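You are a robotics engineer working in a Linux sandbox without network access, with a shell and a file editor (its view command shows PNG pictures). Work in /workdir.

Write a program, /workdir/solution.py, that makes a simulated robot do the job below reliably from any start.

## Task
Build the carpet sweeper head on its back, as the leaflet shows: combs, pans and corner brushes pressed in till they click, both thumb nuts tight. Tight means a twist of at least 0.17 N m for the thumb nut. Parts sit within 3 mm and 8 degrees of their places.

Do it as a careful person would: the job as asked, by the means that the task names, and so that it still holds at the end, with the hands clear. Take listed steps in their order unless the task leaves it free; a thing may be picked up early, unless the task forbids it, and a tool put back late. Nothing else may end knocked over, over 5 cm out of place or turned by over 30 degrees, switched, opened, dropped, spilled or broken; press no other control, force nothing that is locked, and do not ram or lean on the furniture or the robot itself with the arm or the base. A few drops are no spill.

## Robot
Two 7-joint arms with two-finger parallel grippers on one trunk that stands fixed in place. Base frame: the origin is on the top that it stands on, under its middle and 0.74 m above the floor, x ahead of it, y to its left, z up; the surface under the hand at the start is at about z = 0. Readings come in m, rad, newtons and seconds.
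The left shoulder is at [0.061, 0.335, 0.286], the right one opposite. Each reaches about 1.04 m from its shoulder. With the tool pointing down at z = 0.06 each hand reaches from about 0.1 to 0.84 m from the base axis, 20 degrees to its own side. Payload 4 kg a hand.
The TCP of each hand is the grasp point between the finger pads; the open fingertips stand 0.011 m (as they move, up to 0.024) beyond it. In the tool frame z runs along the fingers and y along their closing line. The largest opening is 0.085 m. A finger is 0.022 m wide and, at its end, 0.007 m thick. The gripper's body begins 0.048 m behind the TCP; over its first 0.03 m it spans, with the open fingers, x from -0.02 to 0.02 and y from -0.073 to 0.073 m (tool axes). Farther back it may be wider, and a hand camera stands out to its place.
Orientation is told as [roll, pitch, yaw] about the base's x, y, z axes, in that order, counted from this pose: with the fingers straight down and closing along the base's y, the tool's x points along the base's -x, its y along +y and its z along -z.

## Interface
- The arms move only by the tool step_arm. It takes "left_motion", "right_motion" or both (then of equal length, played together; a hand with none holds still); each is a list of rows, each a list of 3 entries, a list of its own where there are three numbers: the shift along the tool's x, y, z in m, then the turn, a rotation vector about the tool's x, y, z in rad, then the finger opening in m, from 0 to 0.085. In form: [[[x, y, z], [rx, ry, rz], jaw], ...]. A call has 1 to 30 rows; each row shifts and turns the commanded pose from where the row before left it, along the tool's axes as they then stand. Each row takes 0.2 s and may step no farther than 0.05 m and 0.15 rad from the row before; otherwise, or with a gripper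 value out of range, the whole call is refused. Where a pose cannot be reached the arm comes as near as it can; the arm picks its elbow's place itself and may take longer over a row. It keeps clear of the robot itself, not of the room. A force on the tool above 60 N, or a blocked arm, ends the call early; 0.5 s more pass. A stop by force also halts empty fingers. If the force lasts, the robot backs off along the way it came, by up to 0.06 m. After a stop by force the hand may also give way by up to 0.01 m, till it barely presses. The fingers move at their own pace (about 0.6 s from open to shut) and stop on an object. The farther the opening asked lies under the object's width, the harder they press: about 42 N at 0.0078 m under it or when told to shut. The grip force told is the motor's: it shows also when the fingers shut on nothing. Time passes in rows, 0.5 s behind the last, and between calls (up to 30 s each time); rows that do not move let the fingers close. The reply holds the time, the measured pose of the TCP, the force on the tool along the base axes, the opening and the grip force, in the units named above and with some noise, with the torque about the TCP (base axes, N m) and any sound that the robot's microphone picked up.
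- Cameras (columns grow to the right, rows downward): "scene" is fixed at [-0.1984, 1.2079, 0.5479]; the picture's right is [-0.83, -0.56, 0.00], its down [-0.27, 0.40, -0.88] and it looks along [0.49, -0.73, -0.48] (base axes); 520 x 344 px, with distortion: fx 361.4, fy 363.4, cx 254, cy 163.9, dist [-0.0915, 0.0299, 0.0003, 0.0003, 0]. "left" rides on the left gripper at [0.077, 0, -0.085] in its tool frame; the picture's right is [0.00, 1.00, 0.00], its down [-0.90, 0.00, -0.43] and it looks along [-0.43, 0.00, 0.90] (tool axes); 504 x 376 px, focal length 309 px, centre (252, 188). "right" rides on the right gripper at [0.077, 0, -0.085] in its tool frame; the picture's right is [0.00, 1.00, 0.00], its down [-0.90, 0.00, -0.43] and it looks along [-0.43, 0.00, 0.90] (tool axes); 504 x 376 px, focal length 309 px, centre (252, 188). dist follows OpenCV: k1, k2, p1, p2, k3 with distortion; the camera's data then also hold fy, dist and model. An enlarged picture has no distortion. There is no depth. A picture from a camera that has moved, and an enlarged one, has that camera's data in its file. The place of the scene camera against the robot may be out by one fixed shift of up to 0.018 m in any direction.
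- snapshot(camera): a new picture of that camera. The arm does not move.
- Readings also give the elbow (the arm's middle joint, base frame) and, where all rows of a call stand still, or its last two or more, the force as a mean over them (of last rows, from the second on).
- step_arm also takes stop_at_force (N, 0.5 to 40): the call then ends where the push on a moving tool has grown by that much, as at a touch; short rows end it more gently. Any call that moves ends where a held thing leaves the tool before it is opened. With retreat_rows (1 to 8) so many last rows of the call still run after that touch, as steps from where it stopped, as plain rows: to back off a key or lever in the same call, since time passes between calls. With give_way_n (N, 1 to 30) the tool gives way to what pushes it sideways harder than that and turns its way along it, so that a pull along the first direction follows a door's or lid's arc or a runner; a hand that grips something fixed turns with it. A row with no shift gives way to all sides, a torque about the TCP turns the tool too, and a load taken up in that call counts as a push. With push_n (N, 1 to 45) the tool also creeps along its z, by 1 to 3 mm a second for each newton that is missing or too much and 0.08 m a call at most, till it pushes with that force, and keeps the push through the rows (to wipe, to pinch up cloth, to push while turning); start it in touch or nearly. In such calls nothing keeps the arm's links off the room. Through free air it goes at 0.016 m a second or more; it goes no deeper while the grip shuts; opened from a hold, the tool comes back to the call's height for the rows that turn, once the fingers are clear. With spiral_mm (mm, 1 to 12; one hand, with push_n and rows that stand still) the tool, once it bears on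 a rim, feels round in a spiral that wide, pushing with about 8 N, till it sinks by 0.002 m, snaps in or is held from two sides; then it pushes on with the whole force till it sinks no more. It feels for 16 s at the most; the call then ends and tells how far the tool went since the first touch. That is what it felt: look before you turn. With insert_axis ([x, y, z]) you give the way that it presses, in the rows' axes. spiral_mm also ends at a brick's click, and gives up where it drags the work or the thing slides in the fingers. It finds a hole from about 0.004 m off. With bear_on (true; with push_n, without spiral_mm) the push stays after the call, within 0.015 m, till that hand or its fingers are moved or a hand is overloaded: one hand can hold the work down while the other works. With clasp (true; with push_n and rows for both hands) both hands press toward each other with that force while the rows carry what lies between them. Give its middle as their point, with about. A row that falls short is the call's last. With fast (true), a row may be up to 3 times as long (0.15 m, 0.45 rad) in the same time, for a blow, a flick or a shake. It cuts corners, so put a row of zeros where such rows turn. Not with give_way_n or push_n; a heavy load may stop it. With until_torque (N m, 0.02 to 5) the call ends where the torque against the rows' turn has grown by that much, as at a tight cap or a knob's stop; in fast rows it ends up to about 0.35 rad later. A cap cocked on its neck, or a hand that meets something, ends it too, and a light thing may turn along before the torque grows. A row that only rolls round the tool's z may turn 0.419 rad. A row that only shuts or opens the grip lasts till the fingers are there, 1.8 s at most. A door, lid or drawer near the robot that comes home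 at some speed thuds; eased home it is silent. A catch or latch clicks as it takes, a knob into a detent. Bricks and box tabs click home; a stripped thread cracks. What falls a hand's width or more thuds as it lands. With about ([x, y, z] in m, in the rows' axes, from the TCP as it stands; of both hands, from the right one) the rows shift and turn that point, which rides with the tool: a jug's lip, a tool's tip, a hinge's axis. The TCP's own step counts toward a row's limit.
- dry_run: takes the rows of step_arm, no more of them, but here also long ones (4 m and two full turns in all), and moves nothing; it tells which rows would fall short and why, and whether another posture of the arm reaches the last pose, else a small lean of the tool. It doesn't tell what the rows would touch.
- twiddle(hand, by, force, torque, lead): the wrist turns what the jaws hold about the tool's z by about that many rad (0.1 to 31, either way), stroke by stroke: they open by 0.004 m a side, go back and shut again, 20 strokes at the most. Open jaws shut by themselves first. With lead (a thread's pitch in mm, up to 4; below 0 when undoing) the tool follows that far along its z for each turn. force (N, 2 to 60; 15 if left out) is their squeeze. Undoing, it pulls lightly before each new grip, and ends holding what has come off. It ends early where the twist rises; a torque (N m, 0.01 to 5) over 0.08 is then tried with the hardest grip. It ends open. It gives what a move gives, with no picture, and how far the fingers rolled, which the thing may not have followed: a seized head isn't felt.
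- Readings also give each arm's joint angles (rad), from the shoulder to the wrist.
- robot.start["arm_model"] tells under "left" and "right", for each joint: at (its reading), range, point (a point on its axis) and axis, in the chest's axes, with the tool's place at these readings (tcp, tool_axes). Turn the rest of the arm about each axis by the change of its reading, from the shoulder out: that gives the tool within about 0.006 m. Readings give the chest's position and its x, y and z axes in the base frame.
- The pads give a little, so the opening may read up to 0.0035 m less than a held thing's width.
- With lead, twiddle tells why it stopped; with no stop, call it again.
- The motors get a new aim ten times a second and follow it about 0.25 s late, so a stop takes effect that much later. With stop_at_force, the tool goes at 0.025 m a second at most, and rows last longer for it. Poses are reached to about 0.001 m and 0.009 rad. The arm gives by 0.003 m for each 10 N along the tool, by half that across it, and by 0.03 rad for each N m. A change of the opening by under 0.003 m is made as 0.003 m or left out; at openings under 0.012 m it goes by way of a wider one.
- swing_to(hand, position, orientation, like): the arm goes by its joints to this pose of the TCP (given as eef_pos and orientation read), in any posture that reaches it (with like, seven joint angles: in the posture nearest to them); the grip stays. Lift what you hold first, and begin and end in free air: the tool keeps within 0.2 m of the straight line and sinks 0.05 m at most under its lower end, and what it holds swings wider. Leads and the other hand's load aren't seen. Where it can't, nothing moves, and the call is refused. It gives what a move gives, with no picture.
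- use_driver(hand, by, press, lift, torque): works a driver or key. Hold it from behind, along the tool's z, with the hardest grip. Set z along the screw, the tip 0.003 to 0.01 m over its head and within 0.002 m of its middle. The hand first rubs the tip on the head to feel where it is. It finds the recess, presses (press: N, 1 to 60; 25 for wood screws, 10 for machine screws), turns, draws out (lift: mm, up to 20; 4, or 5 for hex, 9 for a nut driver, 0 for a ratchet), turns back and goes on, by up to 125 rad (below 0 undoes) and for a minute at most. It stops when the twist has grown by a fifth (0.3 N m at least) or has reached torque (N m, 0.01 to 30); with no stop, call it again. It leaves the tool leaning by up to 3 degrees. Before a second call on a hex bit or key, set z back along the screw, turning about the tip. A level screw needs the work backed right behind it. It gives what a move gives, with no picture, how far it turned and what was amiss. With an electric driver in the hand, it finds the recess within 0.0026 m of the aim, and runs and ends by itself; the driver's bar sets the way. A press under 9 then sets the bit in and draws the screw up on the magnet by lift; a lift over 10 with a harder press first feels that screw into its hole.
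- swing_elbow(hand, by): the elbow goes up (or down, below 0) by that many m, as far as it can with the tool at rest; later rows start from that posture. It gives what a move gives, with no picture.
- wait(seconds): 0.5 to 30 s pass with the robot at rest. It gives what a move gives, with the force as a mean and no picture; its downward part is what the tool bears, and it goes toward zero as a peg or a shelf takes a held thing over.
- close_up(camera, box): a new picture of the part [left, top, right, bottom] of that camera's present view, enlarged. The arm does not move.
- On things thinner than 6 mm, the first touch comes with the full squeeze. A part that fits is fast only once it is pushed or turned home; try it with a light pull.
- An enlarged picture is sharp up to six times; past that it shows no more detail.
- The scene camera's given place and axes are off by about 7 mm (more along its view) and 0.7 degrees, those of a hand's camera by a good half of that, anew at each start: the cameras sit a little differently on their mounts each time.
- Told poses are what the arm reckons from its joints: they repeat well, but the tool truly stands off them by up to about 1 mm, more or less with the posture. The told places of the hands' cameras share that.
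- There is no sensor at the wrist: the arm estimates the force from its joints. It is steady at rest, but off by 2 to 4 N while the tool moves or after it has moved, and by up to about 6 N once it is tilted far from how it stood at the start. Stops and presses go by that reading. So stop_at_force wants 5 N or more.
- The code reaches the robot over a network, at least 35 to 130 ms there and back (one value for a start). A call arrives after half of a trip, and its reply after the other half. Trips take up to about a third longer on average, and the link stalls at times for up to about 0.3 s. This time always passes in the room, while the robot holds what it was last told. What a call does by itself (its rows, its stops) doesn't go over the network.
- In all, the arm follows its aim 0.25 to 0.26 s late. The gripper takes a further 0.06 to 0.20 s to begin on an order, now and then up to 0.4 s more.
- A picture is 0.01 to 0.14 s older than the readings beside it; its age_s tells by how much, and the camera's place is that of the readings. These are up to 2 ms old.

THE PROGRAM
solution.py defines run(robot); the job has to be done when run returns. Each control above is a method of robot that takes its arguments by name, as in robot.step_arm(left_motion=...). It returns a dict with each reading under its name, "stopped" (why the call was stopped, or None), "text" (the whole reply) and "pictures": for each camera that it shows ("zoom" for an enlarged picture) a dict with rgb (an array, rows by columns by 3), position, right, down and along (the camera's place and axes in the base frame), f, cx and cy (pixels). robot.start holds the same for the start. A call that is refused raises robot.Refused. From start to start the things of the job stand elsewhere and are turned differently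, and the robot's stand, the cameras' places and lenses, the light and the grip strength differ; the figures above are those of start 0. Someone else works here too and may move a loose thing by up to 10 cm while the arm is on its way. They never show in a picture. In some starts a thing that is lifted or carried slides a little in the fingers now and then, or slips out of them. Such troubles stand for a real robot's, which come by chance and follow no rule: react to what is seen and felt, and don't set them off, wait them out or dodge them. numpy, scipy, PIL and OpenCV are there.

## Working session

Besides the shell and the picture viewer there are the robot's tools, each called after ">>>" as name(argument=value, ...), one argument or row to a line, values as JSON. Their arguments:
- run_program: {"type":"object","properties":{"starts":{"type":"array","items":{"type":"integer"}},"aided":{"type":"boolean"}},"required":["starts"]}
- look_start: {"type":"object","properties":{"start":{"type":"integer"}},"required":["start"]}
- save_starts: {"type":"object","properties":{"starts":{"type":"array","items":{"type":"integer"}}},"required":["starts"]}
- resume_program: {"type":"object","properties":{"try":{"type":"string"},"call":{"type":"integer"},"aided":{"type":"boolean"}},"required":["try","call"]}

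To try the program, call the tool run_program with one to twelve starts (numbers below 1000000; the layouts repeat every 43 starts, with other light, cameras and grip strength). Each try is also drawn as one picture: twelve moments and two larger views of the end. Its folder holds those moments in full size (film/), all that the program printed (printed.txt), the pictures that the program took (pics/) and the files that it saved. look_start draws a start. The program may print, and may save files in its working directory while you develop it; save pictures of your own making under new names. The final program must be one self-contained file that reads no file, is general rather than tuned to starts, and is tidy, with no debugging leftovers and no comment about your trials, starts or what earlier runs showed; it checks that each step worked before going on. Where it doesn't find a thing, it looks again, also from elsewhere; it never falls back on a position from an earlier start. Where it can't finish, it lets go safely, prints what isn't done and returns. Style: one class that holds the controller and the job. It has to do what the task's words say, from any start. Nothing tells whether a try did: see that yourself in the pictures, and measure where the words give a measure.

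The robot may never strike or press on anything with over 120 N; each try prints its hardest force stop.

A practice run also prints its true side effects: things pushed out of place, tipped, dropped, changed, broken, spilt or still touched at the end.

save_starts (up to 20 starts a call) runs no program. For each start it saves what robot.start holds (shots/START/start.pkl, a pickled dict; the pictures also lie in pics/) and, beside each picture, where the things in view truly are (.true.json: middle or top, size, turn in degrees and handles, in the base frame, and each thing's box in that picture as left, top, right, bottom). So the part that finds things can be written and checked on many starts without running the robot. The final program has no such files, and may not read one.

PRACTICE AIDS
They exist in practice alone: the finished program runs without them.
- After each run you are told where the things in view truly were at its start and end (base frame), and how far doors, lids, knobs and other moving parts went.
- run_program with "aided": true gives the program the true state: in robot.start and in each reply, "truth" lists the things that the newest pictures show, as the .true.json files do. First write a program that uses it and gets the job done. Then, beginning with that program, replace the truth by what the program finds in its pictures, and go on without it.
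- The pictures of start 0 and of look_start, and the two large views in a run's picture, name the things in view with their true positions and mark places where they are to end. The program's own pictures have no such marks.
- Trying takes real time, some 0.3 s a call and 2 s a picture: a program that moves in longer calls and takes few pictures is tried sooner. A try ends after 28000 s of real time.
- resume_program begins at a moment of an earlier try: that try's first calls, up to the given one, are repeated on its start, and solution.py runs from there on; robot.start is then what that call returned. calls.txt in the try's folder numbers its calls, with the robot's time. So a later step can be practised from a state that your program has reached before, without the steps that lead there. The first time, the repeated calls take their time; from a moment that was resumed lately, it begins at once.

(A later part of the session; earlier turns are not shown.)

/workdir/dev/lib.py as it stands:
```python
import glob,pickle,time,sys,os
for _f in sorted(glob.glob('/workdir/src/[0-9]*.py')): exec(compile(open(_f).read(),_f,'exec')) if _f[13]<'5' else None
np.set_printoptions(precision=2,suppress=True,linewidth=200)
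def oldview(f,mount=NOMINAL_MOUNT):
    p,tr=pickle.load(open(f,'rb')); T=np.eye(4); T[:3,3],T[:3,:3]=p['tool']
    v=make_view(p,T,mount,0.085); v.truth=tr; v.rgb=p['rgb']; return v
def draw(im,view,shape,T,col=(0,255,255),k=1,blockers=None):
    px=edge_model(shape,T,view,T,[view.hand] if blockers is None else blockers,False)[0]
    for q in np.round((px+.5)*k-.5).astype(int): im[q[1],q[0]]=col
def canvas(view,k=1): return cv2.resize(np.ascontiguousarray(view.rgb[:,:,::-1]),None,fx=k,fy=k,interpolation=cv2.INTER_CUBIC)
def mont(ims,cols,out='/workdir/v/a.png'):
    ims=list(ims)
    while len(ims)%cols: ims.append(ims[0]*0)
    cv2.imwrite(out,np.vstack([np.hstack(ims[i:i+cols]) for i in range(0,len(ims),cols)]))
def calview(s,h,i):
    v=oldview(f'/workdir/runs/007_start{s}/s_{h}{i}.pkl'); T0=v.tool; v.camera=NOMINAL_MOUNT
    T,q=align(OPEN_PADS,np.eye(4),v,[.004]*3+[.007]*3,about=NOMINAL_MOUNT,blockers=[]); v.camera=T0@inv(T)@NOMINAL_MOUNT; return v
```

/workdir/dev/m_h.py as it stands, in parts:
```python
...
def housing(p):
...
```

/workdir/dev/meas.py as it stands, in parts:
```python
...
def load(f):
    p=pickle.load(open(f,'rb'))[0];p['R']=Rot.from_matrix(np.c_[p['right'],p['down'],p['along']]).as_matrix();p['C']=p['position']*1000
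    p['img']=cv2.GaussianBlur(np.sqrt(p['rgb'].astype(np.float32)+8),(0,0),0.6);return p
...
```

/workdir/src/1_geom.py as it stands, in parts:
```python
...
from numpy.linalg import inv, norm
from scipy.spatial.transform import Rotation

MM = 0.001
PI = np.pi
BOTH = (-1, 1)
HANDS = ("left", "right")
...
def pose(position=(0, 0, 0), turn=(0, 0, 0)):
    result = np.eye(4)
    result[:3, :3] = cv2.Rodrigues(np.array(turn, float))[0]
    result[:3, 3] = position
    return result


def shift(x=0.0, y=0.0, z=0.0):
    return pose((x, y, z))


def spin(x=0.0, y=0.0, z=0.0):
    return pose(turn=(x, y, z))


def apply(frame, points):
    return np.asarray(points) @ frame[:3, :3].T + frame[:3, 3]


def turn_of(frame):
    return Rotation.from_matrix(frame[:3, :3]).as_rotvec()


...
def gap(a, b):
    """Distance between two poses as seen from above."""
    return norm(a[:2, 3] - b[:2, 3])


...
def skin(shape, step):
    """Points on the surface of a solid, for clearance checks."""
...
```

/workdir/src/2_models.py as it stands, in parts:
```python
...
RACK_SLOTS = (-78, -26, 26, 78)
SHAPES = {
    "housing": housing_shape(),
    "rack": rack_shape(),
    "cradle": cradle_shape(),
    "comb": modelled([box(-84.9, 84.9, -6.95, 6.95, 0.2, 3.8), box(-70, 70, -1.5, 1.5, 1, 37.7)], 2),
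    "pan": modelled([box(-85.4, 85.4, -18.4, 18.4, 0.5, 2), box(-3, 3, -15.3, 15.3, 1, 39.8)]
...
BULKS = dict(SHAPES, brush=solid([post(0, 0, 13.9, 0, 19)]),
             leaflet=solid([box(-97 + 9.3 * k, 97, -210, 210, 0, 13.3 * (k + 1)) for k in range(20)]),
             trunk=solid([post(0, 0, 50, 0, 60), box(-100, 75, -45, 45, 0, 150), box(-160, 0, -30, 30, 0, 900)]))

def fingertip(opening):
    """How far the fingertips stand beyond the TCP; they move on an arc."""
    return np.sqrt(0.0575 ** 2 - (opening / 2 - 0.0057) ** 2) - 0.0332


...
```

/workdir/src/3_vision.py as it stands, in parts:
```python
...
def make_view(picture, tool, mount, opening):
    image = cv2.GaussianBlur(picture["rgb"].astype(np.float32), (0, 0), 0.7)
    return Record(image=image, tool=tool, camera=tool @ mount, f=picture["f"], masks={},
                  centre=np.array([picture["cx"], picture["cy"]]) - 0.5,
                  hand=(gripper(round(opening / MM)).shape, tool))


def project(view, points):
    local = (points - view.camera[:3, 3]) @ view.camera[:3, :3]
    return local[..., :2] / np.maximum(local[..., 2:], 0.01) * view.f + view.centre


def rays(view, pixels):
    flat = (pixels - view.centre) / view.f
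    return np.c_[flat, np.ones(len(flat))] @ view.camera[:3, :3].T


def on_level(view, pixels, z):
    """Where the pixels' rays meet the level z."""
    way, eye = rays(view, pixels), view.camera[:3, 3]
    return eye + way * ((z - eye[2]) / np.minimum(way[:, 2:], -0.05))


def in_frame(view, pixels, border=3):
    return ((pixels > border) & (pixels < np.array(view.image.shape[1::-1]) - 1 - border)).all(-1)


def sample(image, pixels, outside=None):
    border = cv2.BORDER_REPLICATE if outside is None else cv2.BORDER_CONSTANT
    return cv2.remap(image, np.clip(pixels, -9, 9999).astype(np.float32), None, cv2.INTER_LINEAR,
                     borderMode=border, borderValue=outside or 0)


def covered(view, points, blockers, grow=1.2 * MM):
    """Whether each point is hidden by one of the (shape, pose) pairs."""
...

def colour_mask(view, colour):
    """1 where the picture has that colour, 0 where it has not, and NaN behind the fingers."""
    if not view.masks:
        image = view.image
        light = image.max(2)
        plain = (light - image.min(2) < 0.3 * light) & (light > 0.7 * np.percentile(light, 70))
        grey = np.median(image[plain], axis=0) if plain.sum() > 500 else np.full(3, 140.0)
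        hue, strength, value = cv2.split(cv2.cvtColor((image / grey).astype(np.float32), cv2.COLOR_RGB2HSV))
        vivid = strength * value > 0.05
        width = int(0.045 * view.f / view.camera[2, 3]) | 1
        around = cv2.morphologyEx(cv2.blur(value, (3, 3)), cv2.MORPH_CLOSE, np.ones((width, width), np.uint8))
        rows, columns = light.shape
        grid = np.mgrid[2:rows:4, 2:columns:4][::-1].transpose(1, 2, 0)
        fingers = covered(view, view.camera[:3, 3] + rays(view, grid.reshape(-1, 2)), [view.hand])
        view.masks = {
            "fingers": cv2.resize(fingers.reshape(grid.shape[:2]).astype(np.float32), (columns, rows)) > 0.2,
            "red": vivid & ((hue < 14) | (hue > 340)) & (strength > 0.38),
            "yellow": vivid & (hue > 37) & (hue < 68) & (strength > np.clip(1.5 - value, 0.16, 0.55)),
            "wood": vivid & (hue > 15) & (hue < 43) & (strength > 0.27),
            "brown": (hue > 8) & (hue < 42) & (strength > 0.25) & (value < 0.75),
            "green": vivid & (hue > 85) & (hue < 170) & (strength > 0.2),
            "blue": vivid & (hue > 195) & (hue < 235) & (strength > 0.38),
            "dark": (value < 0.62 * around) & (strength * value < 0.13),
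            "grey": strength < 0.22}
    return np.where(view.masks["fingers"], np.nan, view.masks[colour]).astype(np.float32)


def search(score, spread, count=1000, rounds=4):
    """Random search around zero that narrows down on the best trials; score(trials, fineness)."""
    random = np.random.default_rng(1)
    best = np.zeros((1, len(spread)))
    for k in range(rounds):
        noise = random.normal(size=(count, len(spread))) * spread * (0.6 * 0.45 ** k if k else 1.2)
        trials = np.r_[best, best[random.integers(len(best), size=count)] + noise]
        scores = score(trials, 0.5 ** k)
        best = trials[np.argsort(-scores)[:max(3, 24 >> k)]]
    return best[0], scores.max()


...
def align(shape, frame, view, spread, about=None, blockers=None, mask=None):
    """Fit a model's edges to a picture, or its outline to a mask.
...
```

View /workdir/v/a.png

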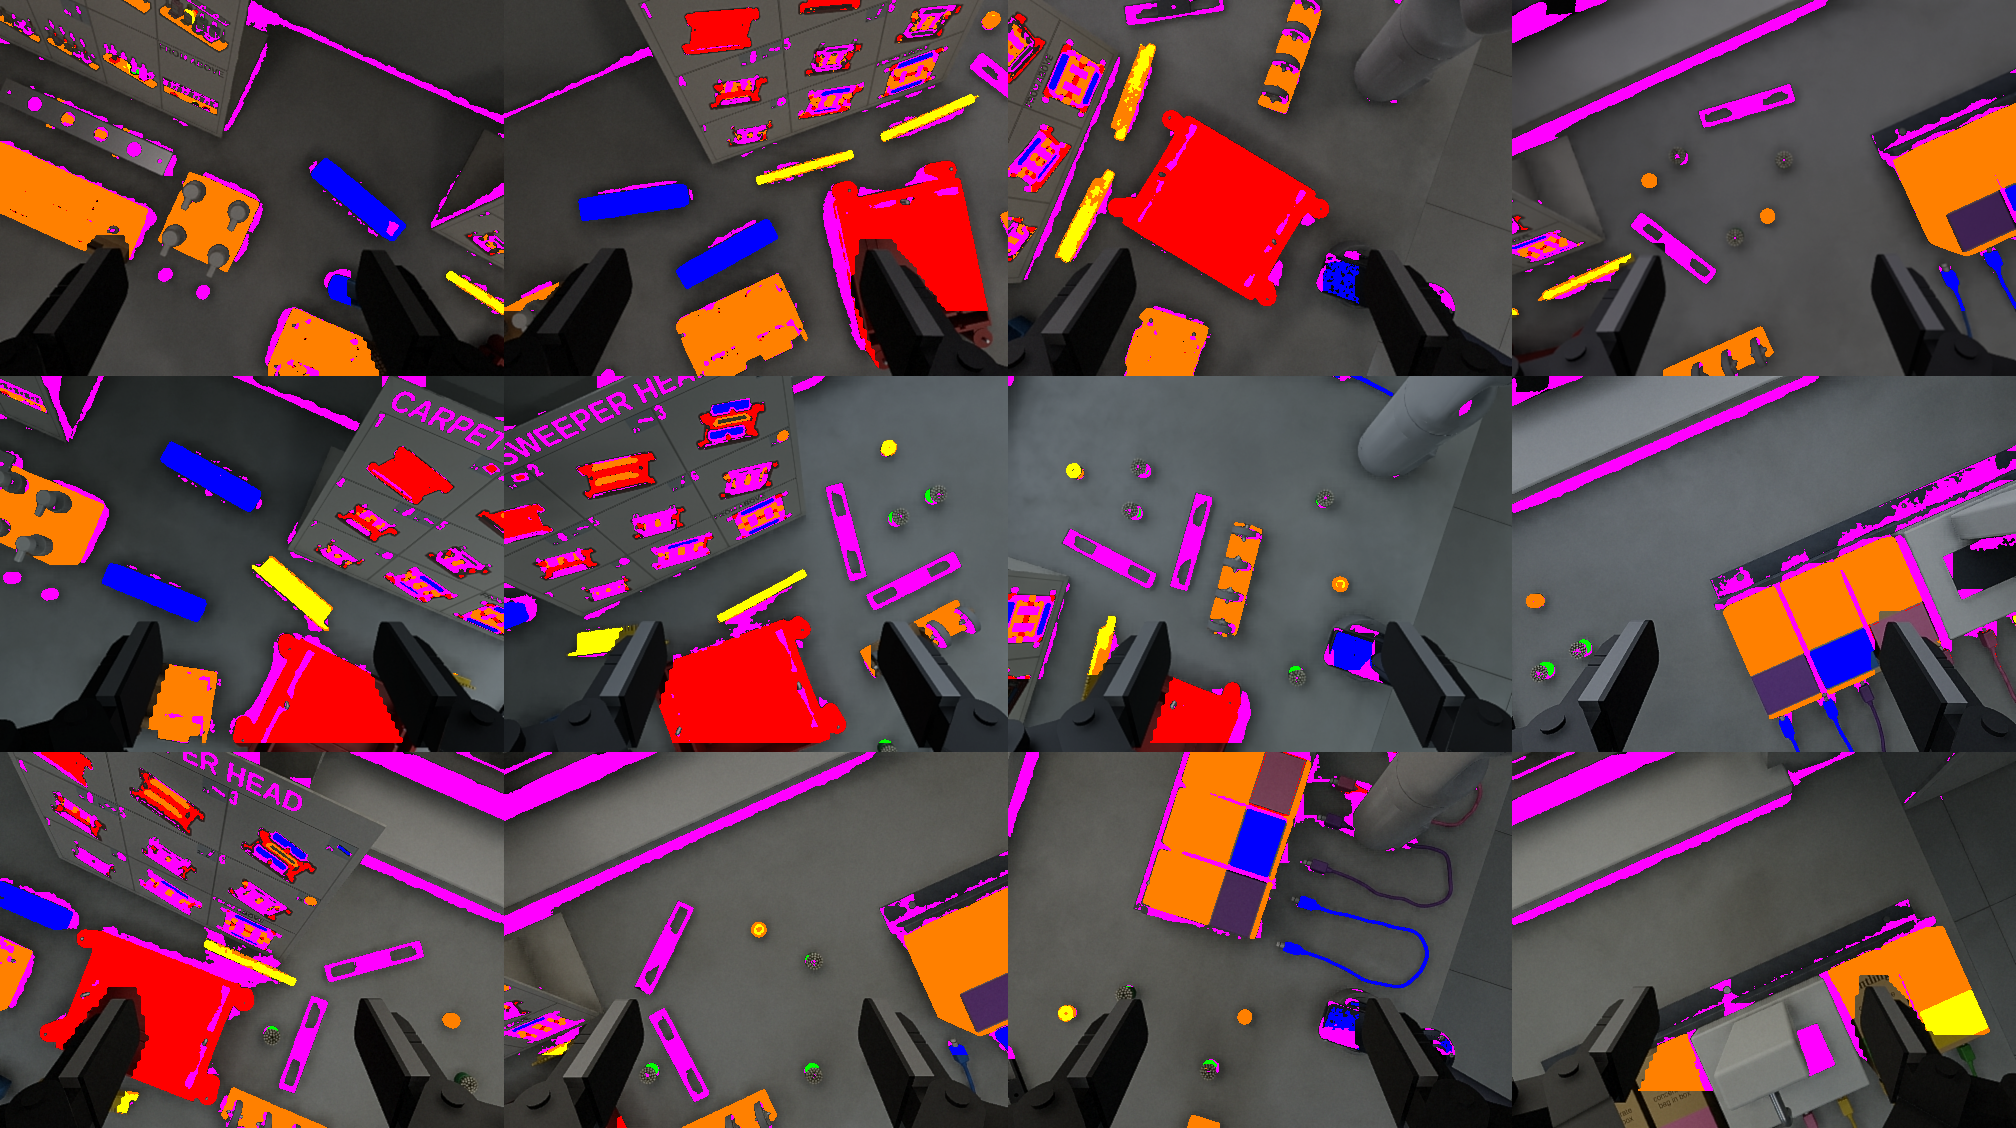

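```bash
cd /workdir; cat > dev/t_b.py <<'E'
exec(open('/workdir/dev/lib.py').read())
ims=[]
for s in [24,26,37,3,7,14]:
    n=0
    for h in HANDS:
        for i in range(4):
            v=calview(s,h,i)
            for t in v.truth:
                if t['name']=='corner brush' and n<10:
                    p=project(v,np.array(t['centre'])).astype(int)
                    if 20<p[0]<484 and 20<p[1]<356:
                        ims.append(cv2.resize(v.rgb[p[1]-20:p[1]+20,p[0]-20:p[0]+20,::-1],None,fx=4,fy=4,interpolation=cv2.INTER_NEAREST)); n+=1
mont(ims,10)
E
python3 dev/t_b.py
```

```text
(no output)
```

View /workdir/v/a.png

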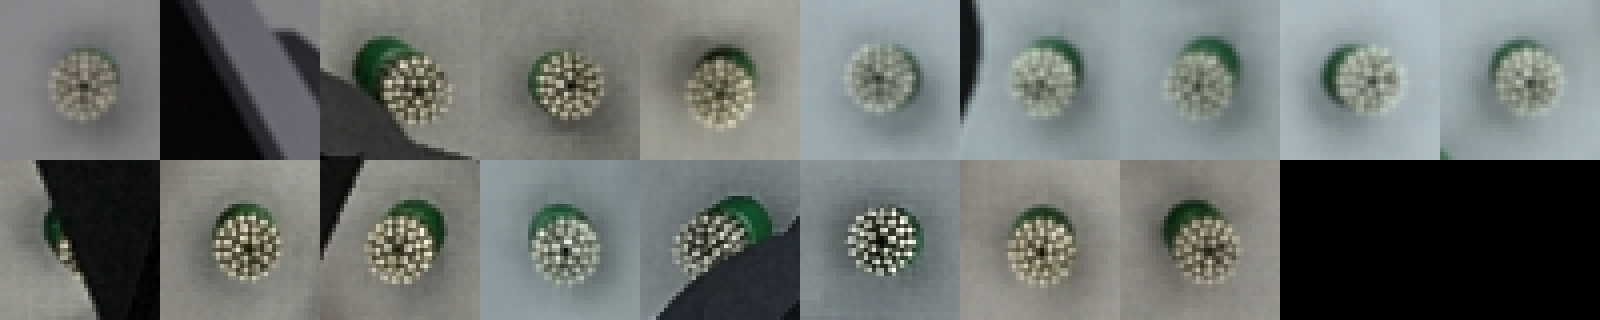

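```bash
cd /workdir; python3 - <<'E'
import re
s=open('src/3_vision.py').read()
a=s.index('def colour_mask'); b=s.index('def search')
s=s[:a]+'''def colour_mask(view, colour):
    """1 where the picture has that colour, 0 where it has not, and NaN behind the fingers."""
    if not view.masks:
        image = view.image
        light = image.max(2)
        plain = (light - image.min(2) < 0.3 * light) & (light > 0.7 * np.percentile(light, 70))
        grey = np.median(image[plain], axis=0) if plain.sum() > 500 else np.full(3, 140.0)
        hue, strength, value = cv2.split(cv2.cvtColor((image / grey).astype(np.float32), cv2.COLOR_RGB2HSV))
        vivid = strength * value > 0.05
        around = cv2.morphologyEx(cv2.blur(value, (3, 3)), cv2.MORPH_CLOSE, patch(view, 0.045))
        tuft = len(patch(view, 0.008))
        speckle = np.sqrt(np.abs(cv2.cornerMinEigenVal(value, tuft))) * tuft / (cv2.blur(value, (tuft, tuft)) + 0.05)
        green = vivid & (hue > 85) & (hue < 170) & (strength > 0.2)
        rows, columns = light.shape
        grid = np.mgrid[2:rows:4, 2:columns:4][::-1].transpose(1, 2, 0)
        fingers = covered(view, view.camera[:3, 3] + rays(view, grid.reshape(-1, 2)), [view.hand])
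        fingers = cv2.resize(fingers.reshape(grid.shape[:2]).astype(np.float32), (columns, rows)) > 0.2
        masks = {
            "red": vivid & ((hue < 14) | (hue > 340)) & (strength > 0.38),
            "yellow": vivid & (hue > 36) & (hue < 68) & (strength > np.clip(1.5 - value, 0.16, 0.55)),
            "wood": vivid & (hue > 15) & (hue < 43) & (strength > 0.27),
            "brown": (hue > 8) & (hue < 42) & (strength > 0.25) & (value < 0.75),
            "green": green,
            "tufted": green | ((speckle > 0.14) & (strength < 0.45)),
            "blue": vivid & (hue > 195) & (hue < 235) & (strength > 0.38),
            "dark": (value < 0.62 * around) & (strength * value < 0.13),
            "grey": strength < 0.22}
        view.masks = {name: np.where(fingers, np.nan, mask).astype(np.float32) for name, mask in masks.items()}
    return view.masks[colour]


def patch(view, width):
    """A square of pixels that is about that wide on the table."""
    size = max(3, int(width * view.f / view.camera[2, 3]) | 1)
    return np.ones((size, size), np.uint8)


'''+s[b:]
open('src/3_vision.py','w').write(s)
E
cat > dev/t_b.py <<'E'
exec(open('/workdir/dev/lib.py').read())
ims=[]
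for s,h,i in [(24,'right',1),(24,'right',2),(7,'left',3),(7,'left',2),(3,'right',1),(26,'right',2),(37,'right',2),(14,'right',2)]:
    v=calview(s,h,i); im=(canvas(v)*0.7).astype(np.uint8); im[colour_mask(v,'tufted')==1]=(0,255,0); ims.append(im)
for n in ['corner0','corner1','guard1','H1']:
    p,tr=pickle.load(open(f'runs/005_start1/{n}.pkl','rb')); C=np.eye(4); C[:3,:3]=np.c_[p['right'],p['down'],p['along']]; C[:3,3]=p['position']
    v=make_view(p,C@inv(NOMINAL_MOUNT),NOMINAL_MOUNT,.085); v.rgb=p['rgb']; im=(canvas(v)*0.7).astype(np.uint8); im[colour_mask(v,'tufted')==1]=(0,255,0); ims.append(im)
mont(ims,4)
E
python3 dev/t_b.py
```

```text
(no output)
```

View /workdir/v/a.png

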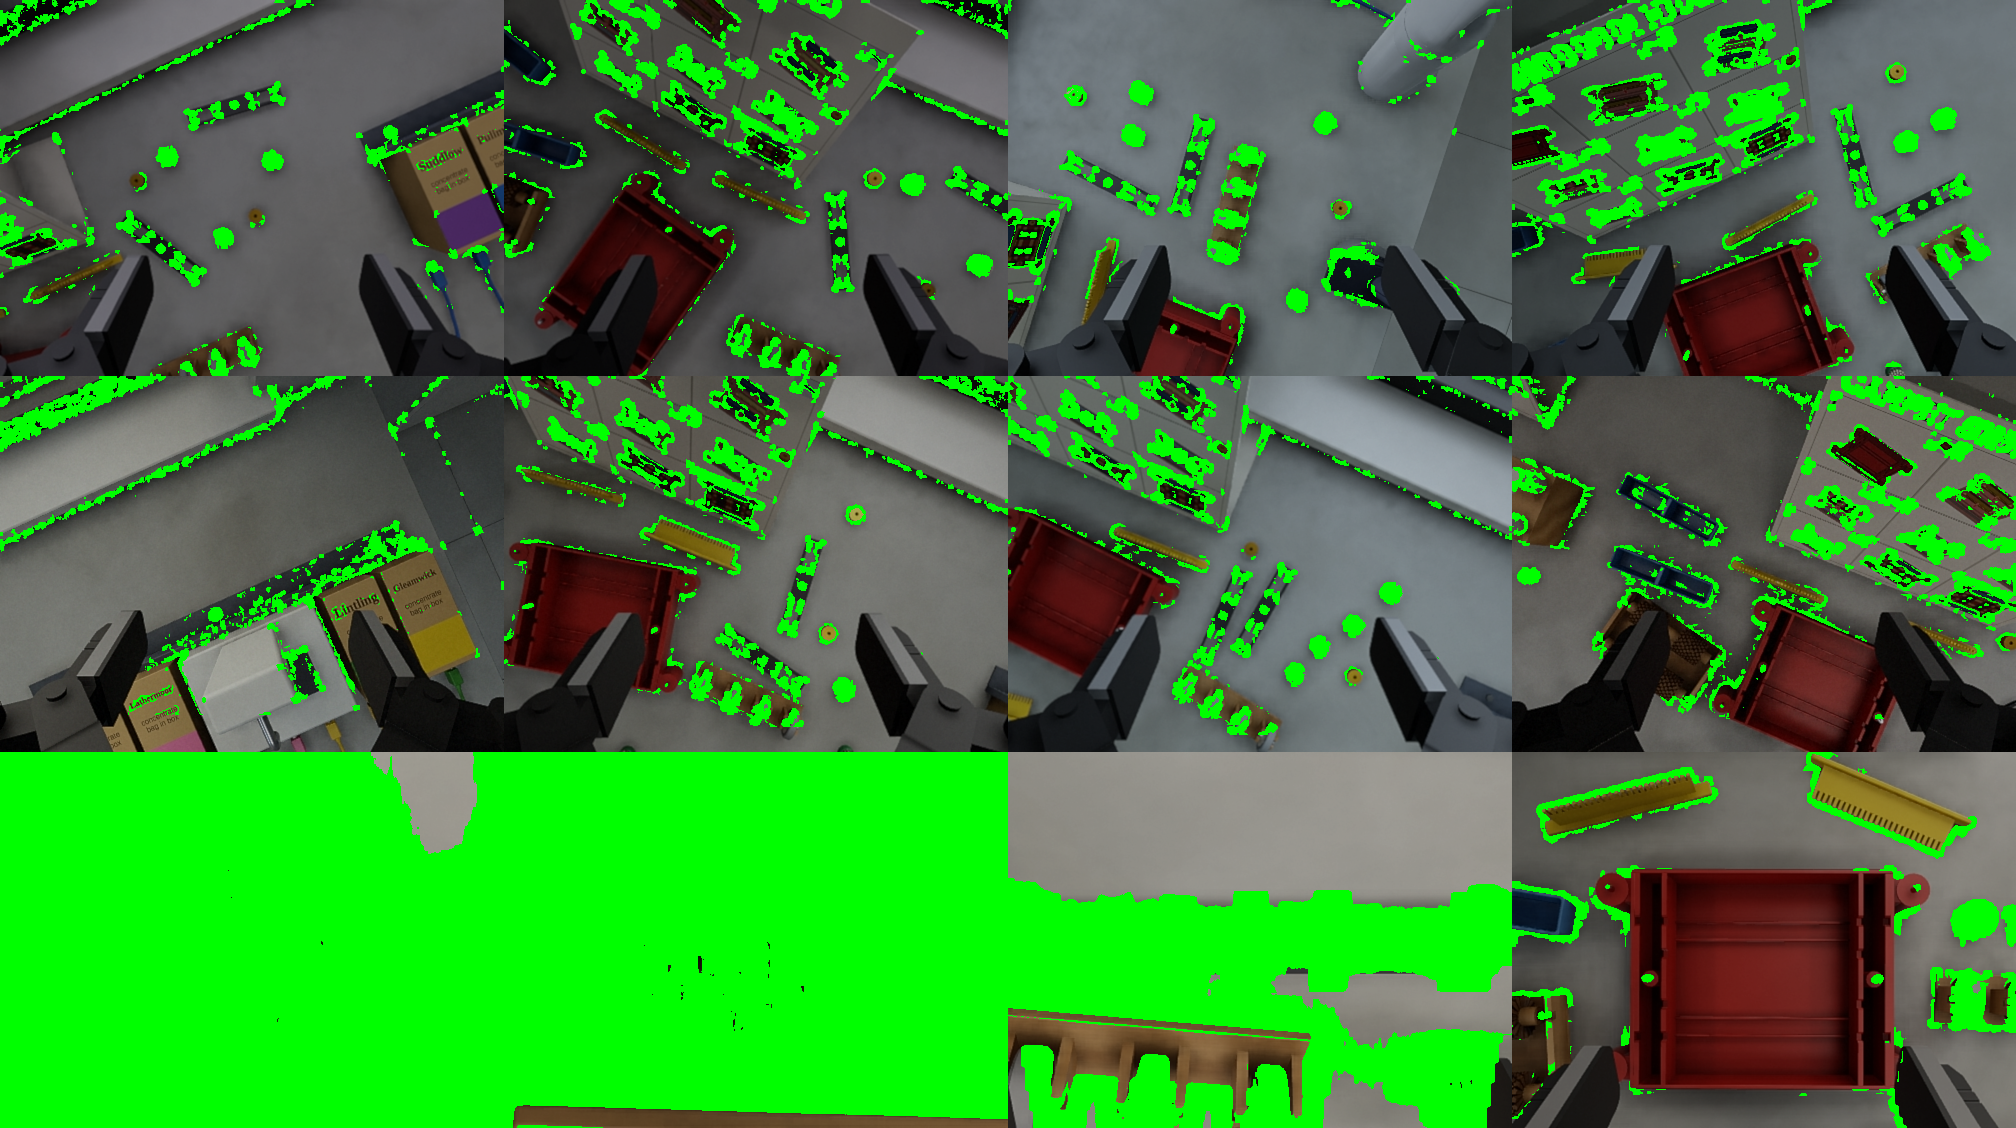

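```bash
cd /workdir; python3 - <<'E'
s=open('src/3_vision.py').read()
s=s.replace('''        tuft = len(patch(view, 0.008))
        speckle = np.sqrt(np.abs(cv2.cornerMinEigenVal(value, tuft))) * tuft / (cv2.blur(value, (tuft, tuft)) + 0.05)
''','''        speckle = np.sqrt(np.abs(cv2.cornerMinEigenVal(value, 5))) > 0.028 * (cv2.blur(value, (5, 5)) + 0.05)
        speckle = cv2.morphologyEx(np.uint8(speckle & (strength < 0.45)), cv2.MORPH_OPEN, patch(view, 0.014))
''')
s=s.replace('''"tufted": green | ((speckle > 0.14) & (strength < 0.45)),''','''"tufted": cv2.morphologyEx(green | speckle, cv2.MORPH_CLOSE, patch(view, 0.008)),''')
s=s.replace("green = vivid & (hue > 85) & (hue < 170) & (strength > 0.2)","green = (hue > 75) & (hue < 170) & (strength > 0.17) & (strength * value > 0.035)")
open('src/3_vision.py','w').write(s)
E
cat > src/4_finding.py <<'E'
# ---------------------------------------------------------------- finding things

COLOURS = {"housing": "red", "rack": "wood", "cradle": "wood", "comb": "yellow", "pan": "blue", "wheel": "grey",
           "roller": "wood", "guard": "dark", "nut": "yellow", "brush": "tufted"}
TILTS = {"comb": (0, 1.728), "pan": (0, PI / 2, PI), "brush": (0, PI / 2, PI), "nut": (0, PI / 2)}
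ON_TABLE = (0.004, 0.004, 0.0005, 0.003, 0.003, 0.03)


def resting(kind, tilt=0.0):
    """The pose of a thing that rests on the table at the origin, tipped about its x."""
    points = apply(spin(x=tilt), SKINS[kind])
    low, high = points.min(0), points.max(0)
    return shift(0, -(low[1] + high[1]) / 2, -low[2]) @ spin(x=tilt)


def contents(kind, frame):
    """Kind and pose of the parts that a full holder bears."""
    if kind == "rack":
        return [("wheel", frame @ shift(x * MM, 0, 0.030)) for x in RACK_SLOTS]
    return [("roller", frame @ shift(0, s * 0.036, 0.028)) for s in BOTH if kind == "cradle"]


def placed(trials, points):
    """The points, turned and shifted on the table by each trial (x, y, yaw)."""
    flat = (points[:, 0] + 1j * points[:, 1]) * np.exp(1j * trials[:, 2:]) + trials[:, :1] + 1j * trials[:, 1:2]
    return np.stack([flat.real, flat.imag, np.broadcast_to(points[:, 2], flat.shape)], -1)


def coverage(views, colour, points):
    """For each set of points, the share of their sightings that show the colour."""
    total = count = 0
    for view in views:
        values = sample(colour_mask(view, colour), project(view, points), outside=np.nan)
        total, count = total + np.nansum(values, -1), count + np.isfinite(values).sum(-1)
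    return total / np.maximum(count, 0.8 * points.shape[-2])


def best_place(views, colour, inside, outside, trials, spread):
    """Near the best of the trials, the place where the inside points show the colour and the outside ones don't."""
    def score(some):
        return coverage(views, colour, placed(some, inside)) - 0.7 * coverage(views, colour, placed(some, outside))

    start = trials[score(trials).argmax()]
    change, best = search(lambda some, _: score(start + some), np.array(spread), count=200)
    x, y, yaw = start + change
    return pose((x, y, 0), (0, 0, yaw)), best


@lru_cache(maxsize=None)
def probes(kind, tilt):
    """Points within a resting thing, and points on the table around it."""
    rest, shape = resting(kind, tilt), SHAPES[kind]
    reach = shape.radius + 0.02
    ground = np.random.default_rng(0).uniform((-reach, -reach, 0), (reach, reach, 0), (4000, 3))
    outline = apply(rest, SKINS[kind])[:, :2]
    away = cKDTree(outline).query(ground[:, :2])[0]
    return apply(rest, shape.filling), ground[(away > 0.004) & (away < 0.011)][:60]


def shown_share(view, kind, frame):
    points = apply(frame, SHAPES[kind].filling)
    return np.isfinite(sample(colour_mask(view, COLOURS[kind]), project(view, points)[None], outside=np.nan)).mean()


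def sightings(kind, views, tilts, near=None, within=0.0):
    """Things of a kind that rest on the table, the likeliest first; with near, only those so close to that pose."""
    shape, colour, random, found = SHAPES[kind], COLOURS[kind], np.random.default_rng(2), []
    size = np.sort(shape.high - shape.low)
    for view in views:
        mask = cv2.morphologyEx(np.uint8(colour_mask(view, colour) == 1), cv2.MORPH_CLOSE,
                                patch(view, 0.018 if kind == "rack" else 0.004))
        count, labels, stats, _ = cv2.connectedComponentsWithStats(mask)
        areas = stats[:, cv2.CC_STAT_AREA] * (view.camera[2, 3] / view.f) ** 2 / (size[1] * size[2])
        for label in np.flatnonzero((areas > 0.08) & (areas < 6) & (np.arange(count) > 0)):
            pixels = random.permutation(np.argwhere(labels == label)[:, ::-1])[:400]
            spots = on_level(view, pixels, size[0] / 2)
            if near is not None:
                spots = spots[norm(spots[:, :2] - near[:2, 3], axis=1) < within + shape.radius]
            for _ in range(3):
                for thing in found:
                    spots = spots[~covered(view, spots, [(BULKS[kind], thing.frame)], grow=0.006)]
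                if len(spots) < 0.25 * len(pixels):
                    break
                thing = max((fit_blob(kind, views, tilt, spots, random) for tilt in tilts), key=lambda t: t.quality)
                if thing.quality < 0.25:
                    break
                found.append(thing)
    found = [thing for thing in found if near is None or gap(thing.frame, near) < within]
    found.sort(key=lambda thing: -thing.quality)
    return [a for k, a in enumerate(found) if all(gap(a.frame, b.frame) > 0.6 * size[1] for b in found[:k])]


def fit_blob(kind, views, tilt, spots, random):
    """Lay a resting thing over the spots of a coloured blob, and rate the match from 0 to 1."""
    shape, colour = SHAPES[kind], COLOURS[kind]
    views = sorted(views, key=lambda view: -in_frame(view, project(view, spots)).mean())[:3]
    trials = np.c_[spots[random.integers(len(spots), size=900), :2], random.uniform(-PI, PI, 900)]
    place, score = best_place(views, colour, *probes(kind, tilt), trials, (0.15 * shape.radius,) * 2 + (0.12,))
    frame = place @ resting(kind, tilt)
    if score < 0.35:
        return Record(kind=kind, frame=frame, tilt=tilt, quality=0.0)
    view = max(views, key=lambda view: shown_share(view, kind, frame))
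    blockers = [view.hand] + [(SHAPES[part], at) for part, at in contents(kind, frame)]
    spread = np.multiply(ON_TABLE, (2, 2, 1, 1, 1, 2))
    frame, outline = align(shape, frame, view, spread, blockers=blockers, mask=colour_mask(view, colour))
    frame, edges = align(shape, frame, view, np.multiply(ON_TABLE, 0.5), blockers=blockers)
    filled = coverage(views, colour, apply(frame, shape.filling)[None])[0]
    return Record(kind=kind, frame=frame, tilt=tilt, quality=filled * (outline + edges) / 2,
                  detail=(score, outline, edges, filled))


def find_leaflet(views, housing):
    """The leaflet stands behind the housing; its nine red drawings give its place."""
    def face(across, up):
        return np.array([(-0.097 + 0.55 * u, a, 0.835 * u) for a in across for u in up])

    drawings = face([y + d for y in (-0.135, 0, 0.135) for d in (-0.025, 0, 0.025)],
                    [u + d for u in (0.047, 0.122, 0.214) for d in (-0.008, 0.008)])
    margins = np.r_[face((-0.205, -0.069, 0.069, 0.205), np.linspace(0.01, 0.26, 8)),
                    face(np.linspace(-0.2, 0.2, 9), (0.003, 0.085, 0.17, 0.27))]
    trials = np.random.default_rng(3).uniform(-1, 1, (3000, 3)) * (0.15, 0.15, 0.5) + (*housing[:2, 3], 0) + (0.31, 0, 0)
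    return best_place(views, "inked", drawings, margins, trials, (0.02, 0.02, 0.08))


E
python3 - <<'E'
s=open('/workdir/src/3_vision.py').read()
s=s.replace('''            "grey": strength < 0.22}''','''            "inked": (strength > 0.3) | (value < 0.6 * around),
            "grey": strength < 0.22}''')
open('/workdir/src/3_vision.py','w').write(s)
s=open('/workdir/src/1_geom.py').read()
s=s.replace("from scipy.spatial.transform","from scipy.spatial import cKDTree\nfrom scipy.spatial.transform")
open('/workdir/src/1_geom.py','w').write(s)
s=open('/workdir/src/2_models.py').read()
s=s.replace('''

def fingertip''','''SKINS = {kind: skin(BULKS[kind], 0.005) for kind in SHAPES}


def fingertip''',1)
open('/workdir/src/2_models.py','w').write(s)
E
cat > dev/t_find.py <<'E'
exec(open('/workdir/dev/lib.py').read())
NAME={'housing':'sweeper housing','comb':'brush comb','pan':'dust pan','guard':'wheel guard','nut':'thumb nut','brush':'corner brush','rack':'sweeper wheel','cradle':'brush roller'}
for s in sys.argv[1:]:
    views=[calview(s,h,i) for h in HANDS for i in range(4)]
    tr={(t['name'],tuple(t['centre'])):t for v in views for t in v.truth}
    for f in glob.glob(f'/workdir/shots/{s}/pics/*.true.json'):
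        import json
        tr.update({(t['name'],tuple(t['centre'])):t for t in json.load(open(f))['things']})
    t0=time.time(); [colour_mask(v,'red') for v in views]; print('start',s,'masks',round(time.time()-t0,2))
    allf=[]
    for kind in ['housing','rack','cradle','comb','pan','guard','nut','brush']:
        t0=time.time(); F=sightings(kind,views,TILTS[kind] if kind=='comb' else (0,),None if kind=='housing' else H,0.8)
        if kind=='housing': H=F[0].frame
        T=np.array([t['centre'] for t in tr.values() if t['name']==NAME[kind]]).reshape(-1,3)
        if kind in('rack','cradle'): T=T.mean(0)[None]
        out=[]
        for f in F:
            c=apply(f.frame,(BULKS[kind].low+BULKS[kind].high)/2); e=norm(T[:,:2]-c[:2],axis=1).min()*1e3 if len(T) else -1
            out.append(f"{f.quality:.2f}{'L' if f.tilt else ''}/{e:.0f}"+(str(np.round(f.detail,2)) if e>8 or f.quality<.5 else ''))
        print(f' {kind} n={len(T)} {time.time()-t0:.1f}s',' '.join(out)); allf+=F
    t0=time.time(); L,q=find_leaflet(views,H); print(' leaflet',L[:2,3]-H[:2,3],turn_of(L)[2].round(2),round(q,2),round(time.time()-t0,1))
    ims=[]
    for v in views:
        im=canvas(v)
        for f in allf: draw(im,v,SHAPES[f.kind],f.frame)
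        P=project(v,apply(L,np.array([(-.097+.55*u,a,.835*u) for a,u in((-.21,0),(.21,0),(.21,.31),(-.21,.31))])))
        cv2.polylines(im,[np.clip(P,-3000,3000).astype(np.int32)],True,(0,255,0)); ims.append(im)
    mont(ims,4,f'/workdir/v/f{s}.png')
E
python3 dev/t_find.py 24 7 & python3 dev/t_find.py 3 26 > /tmp/o; wait; cat /tmp/o
```

```text
start 24 masks 0.49
 housing n=1 6.3s 0.89/0
 rack n=1 8.4s 0.65/574[0.72 0.8  0.52 0.99] 0.62/0 0.47/530[0.61 0.6  0.37 0.97] 0.31/581[0.64 0.43 0.33 0.81] 0.26/1050[0.7  0.4  0.15 0.95]
 cradle n=1 6.3s 0.94/1 0.54/476[0.82 0.68 0.45 0.96] 0.47/1088[0.55 0.59 0.54 0.83]
 comb n=2 3.7s 0.91/3 0.91/1
 pan n=2 2.9s 0.73/3 0.72/3 0.31/62[0.61 0.47 0.37 0.74]
 guard n=2 5.5s 0.93/2 0.88/1 0.26/318[0.73 0.48 0.15 0.81]
 nut n=2 2.5s 0.81/1 0.78/3 0.48/469[0.73 0.61 0.69 0.74] 0.42/147[0.7  0.35 0.72 0.78] 0.37/225[0.62 0.42 0.75 0.63] 0.36/324[0.49 0.61 0.3  0.79] 0.36/309[0.64 0.71 0.15 0.83] 0.36/319[0.58 0.58 0.35 0.76] 0.35/336[0.59 0.49 0.53 0.69] 0.35/190[0.62 0.36 0.8  0.61] 0.35/261[0.71 0.48 0.63 0.62] 0.35/354[0.65 0.39 0.61 0.69] 0.29/157[0.62 0.31 0.52 0.71] 0.29/370[0.63 0.45 0.54 0.58] 0.28/391[0.63 0.46 0.51 0.57]
 brush n=3 6.6s 0.69/2 0.66/943[0.95 0.93 0.55 0.88] 0.65/1012[0.97 0.97 0.5  0.88] 0.64/0 0.64/155[0.88 0.61 0.68 0.99] 0.62/2 0.54/404[1.   1.   0.58 0.69] 0.50/1109[0.78 0.83 0.45 0.78] 0.46/535[0.79 0.7  0.44 0.81] 0.41/511[0.74 0.73 0.83 0.53] 0.33/174[0.54 0.7  0.7  0.48] 0.30/644[0.66 0.5  0.71 0.5 ] 0.30/524[0.87 0.32 0.51 0.72] 0.29/133[0.54 0.45 0.56 0.58] 0.29/263[0.55 0.46 0.5  0.6 ] 0.28/415[0.47 0.72 0.53 0.45] 0.28/299[0.46 0.35 0.55 0.62] 0.28/512[0.61 0.4  0.42 0.68] 0.26/544[0.47 0.42 0.63 0.5 ]
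 leaflet [0.36 0.02] -0.03 0.86 0.1
start 7 masks 0.51
 housing n=1 6.5s 0.88/2
 rack n=1 9.2s 0.69/610[0.76 0.78 0.65 0.97] 0.59/0 0.53/493[0.66 0.62 0.49 0.96] 0.44/1081[0.71 0.85 0.48 0.66] 0.33/598[0.73 0.25 0.54 0.84] 0.32/922[0.6  0.47 0.37 0.75]
 cradle n=1 2.2s 0.96/2 0.52/1086[0.61 0.61 0.57 0.88] 0.48/484[0.73 0.75 0.59 0.72] 0.41/368[0.63 0.52 0.6  0.72]
 comb n=2 2.0s 0.92/1 0.40L/15[0.67 0.62 0.57 0.67] 0.29L/651[0.55 0.39 0.68 0.54]
 pan n=2 1.4s 0.83/2 0.67/2
 guard n=2 9.3s 0.92/1 0.91/1 0.27/431[0.59 0.31 0.54 0.64]
 nut n=2 1.6s 0.97/0 0.88/0 0.53/615[0.8  0.47 0.63 0.97] 0.46/349[0.66 0.53 0.69 0.76] 0.46/308[0.63 0.55 0.65 0.77] 0.40/267[0.73 0.47 0.63 0.73] 0.36/286[0.69 0.33 0.71 0.69] 0.34/578[0.69 0.31 0.39 0.99] 0.32/401[0.73 0.36 0.62 0.66]
 brush n=1 9.9s 0.73/396[0.86 0.58 0.9  0.98] 0.71/443[0.81 0.6  0.83 0.99] 0.71/1 0.69/304[0.92 0.45 0.94 1.  ] 0.64/811[0.95 0.99 0.41 0.91] 0.57/176[0.95 0.5  0.7  0.96] 0.52/213[0.78 0.62 0.78 0.74] 0.47/542[0.73 0.35 0.66 0.93] 0.46/754[0.85 0.5  0.48 0.94] 0.44/743[0.87 0.85 0.39 0.7 ] 0.43/767[0.65 0.67 0.55 0.7 ] 0.41/138[0.59 0.55 0.61 0.71] 0.39/529[0.46 0.46 0.72 0.66] 0.38/526[0.48 0.68 0.54 0.62] 0.36/538[0.46 0.57 0.67 0.58] 0.35/256[0.51 0.65 0.73 0.5 ] 0.30/621[0.44 0.76 0.47 0.49] 0.28/695[0.35 0.62 0.63 0.44] 0.27/245[0.73 0.63 0.7  0.4 ]
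 leaflet [ 0.33 -0.02] 0.05 0.9 0.1
start 3 masks 0.48
 housing n=1 3.0s 0.89/1
 rack n=1 8.0s 0.62/0 0.59/525[0.62 0.75 0.46 0.98] 0.51/600[0.78 0.57 0.45 1.  ] 0.35/606[0.65 0.28 0.63 0.77] 0.30/456[0.44 0.46 0.46 0.66] 0.29/53[0.42 0.43 0.72 0.5 ]
 cradle n=1 2.3s 0.96/2 0.57/1110[0.56 0.72 0.59 0.87]
 comb n=2 3.8s 0.96L/3 0.92/2 0.45L/646[0.57 0.61 0.57 0.76] 0.40L/684[0.48 0.59 0.65 0.64]
 pan n=2 1.9s 0.65/2 0.59/5
 guard n=2 7.3s 0.96/2 0.94/2 0.29/181[0.74 0.48 0.43 0.65] 0.28/330[0.63 0.31 0.24 1.  ] 0.27/148[0.8  0.47 0.39 0.62] 0.26/309[0.56 0.3  0.53 0.63] 0.25/380[0.49 0.52 0.59 0.46] 0.25/282[0.58 0.26 0.53 0.63]
 nut n=2 1.7s 0.84/2 0.74/4 0.46/409[0.67 0.55 0.58 0.82] 0.44/285[0.77 0.51 0.69 0.73] 0.43/371[0.65 0.28 0.74 0.85] 0.41/338[0.62 0.48 0.61 0.75] 0.40/546[0.81 0.31 0.49 1.  ] 0.40/271[0.59 0.57 0.38 0.84] 0.35/224[0.59 0.42 0.36 0.9 ] 0.28/188[0.58 0.72 0.22 0.6 ] 0.27/426[0.74 0.33 0.45 0.69]
 brush n=1 10.0s 0.71/337[0.9  0.46 0.96 1.  ] 0.71/286[0.87 0.54 0.88 1.  ] 0.69/279[0.86 0.44 0.95 0.98] 0.64/485[0.9  0.61 0.67 1.  ] 0.61/412[0.98 0.66 0.59 0.99] 0.59/629[0.94 0.64 0.74 0.85] 0.58/0 0.50/397[0.89 0.65 0.61 0.8 ] 0.47/323[0.76 0.69 0.52 0.78] 0.46/391[0.73 0.62 0.71 0.68] 0.40/401[0.62 0.57 0.62 0.68] 0.40/315[0.79 0.5  0.55 0.76] 0.39/166[0.8  0.48 0.6  0.72] 0.37/440[0.84 0.47 0.51 0.75] 0.36/250[0.44 0.51 0.67 0.6 ] 0.35/150[0.47 0.64 0.61 0.56] 0.35/274[0.46 0.85 0.66 0.46] 0.32/85[0.68 0.46 0.59 0.61] 0.31/198[0.49 0.58 0.71 0.48] 0.31/579[0.85 0.42 0.53 0.65] 0.30/281[0.62 0.47 0.58 0.58] 0.30/95[0.63 0.44 0.59 0.58] 0.30/441[0.51 0.59 0.56 0.51] 0.29/230[0.35 0.43 0.73 0.49] 0.28/402[0.9  0.5  0.77 0.44] 0.27/487[0.48 0.72 0.51 0.45] 0.27/333[0.42 0.38 0.66 0.52] 0.26/415[0.4  0.41 0.59 0.51]
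 leaflet [0.26 0.05] -0.0 0.86 0.1
start 26 masks 0.41
 housing n=1 6.4s 0.88/1
 rack n=1 12.8s 0.66/1 0.56/1079[0.7  0.67 0.47 0.98] 0.56/617[0.76 0.62 0.56 0.95] 0.46/679[0.76 0.61 0.54 0.8 ] 0.42/503[0.52 0.42 0.45 0.97] 0.28/610[0.72 0.29 0.3  0.97]
 cradle n=1 7.3s 0.98/1 0.57/471[0.84 0.69 0.49 0.96]
 comb n=2 3.6s 0.95/1 0.89L/2 0.41/680[0.6  0.53 0.49 0.81] 0.38L/635[0.46 0.67 0.6  0.6 ] 0.35/687[0.55 0.49 0.42 0.77] 0.27/694[0.51 0.3  0.38 0.8 ] 0.26/649[0.49 0.39 0.45 0.63]
 pan n=2 2.8s 0.78/1 0.61/1 0.40/40[0.71 0.52 0.45 0.82]
 guard n=2 5.1s 0.92/1 0.85/1 0.36/454[0.86 0.56 0.26 0.89] 0.30/426[0.9  0.55 0.24 0.75]
 nut n=2 1.7s 0.83/0 0.79/1 0.46/514[0.67 0.46 0.75 0.75] 0.44/222[0.8  0.47 0.45 0.96] 0.41/414[0.7  0.56 0.55 0.74] 0.35/556[0.72 0.45 0.67 0.62] 0.34/454[0.62 0.43 0.67 0.63] 0.34/475[0.62 0.35 0.73 0.64]
 brush n=1 8.9s 0.69/121[0.89 0.43 0.96 1.  ] 0.68/2 0.63/387[0.92 0.44 0.81 1.  ] 0.61/724[1.   0.85 0.5  0.91] 0.57/373[0.96 0.37 0.79 0.99] 0.56/798[0.99 0.99 0.48 0.77] 0.56/723[1.   0.75 0.57 0.85] 0.52/225[0.91 0.67 0.8  0.71] 0.51/974[0.89 0.64 0.51 0.89] 0.47/480[0.68 0.71 0.59 0.73] 0.40/382[0.79 0.68 0.53 0.67] 0.38/357[0.83 0.51 0.54 0.72] 0.38/526[0.48 0.36 0.61 0.79] 0.38/249[0.62 0.33 0.76 0.69] 0.36/215[0.55 0.63 0.72 0.54] 0.29/828[0.88 0.67 0.16 0.7 ] 0.26/290[0.42 0.53 0.79 0.39] 0.26/852[0.46 0.56 0.66 0.43] 0.26/189[0.52 0.49 0.73 0.42] 0.25/311[0.48 0.48 0.57 0.48]
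 leaflet [0.32 0.01] 0.02 0.86 0.1
```

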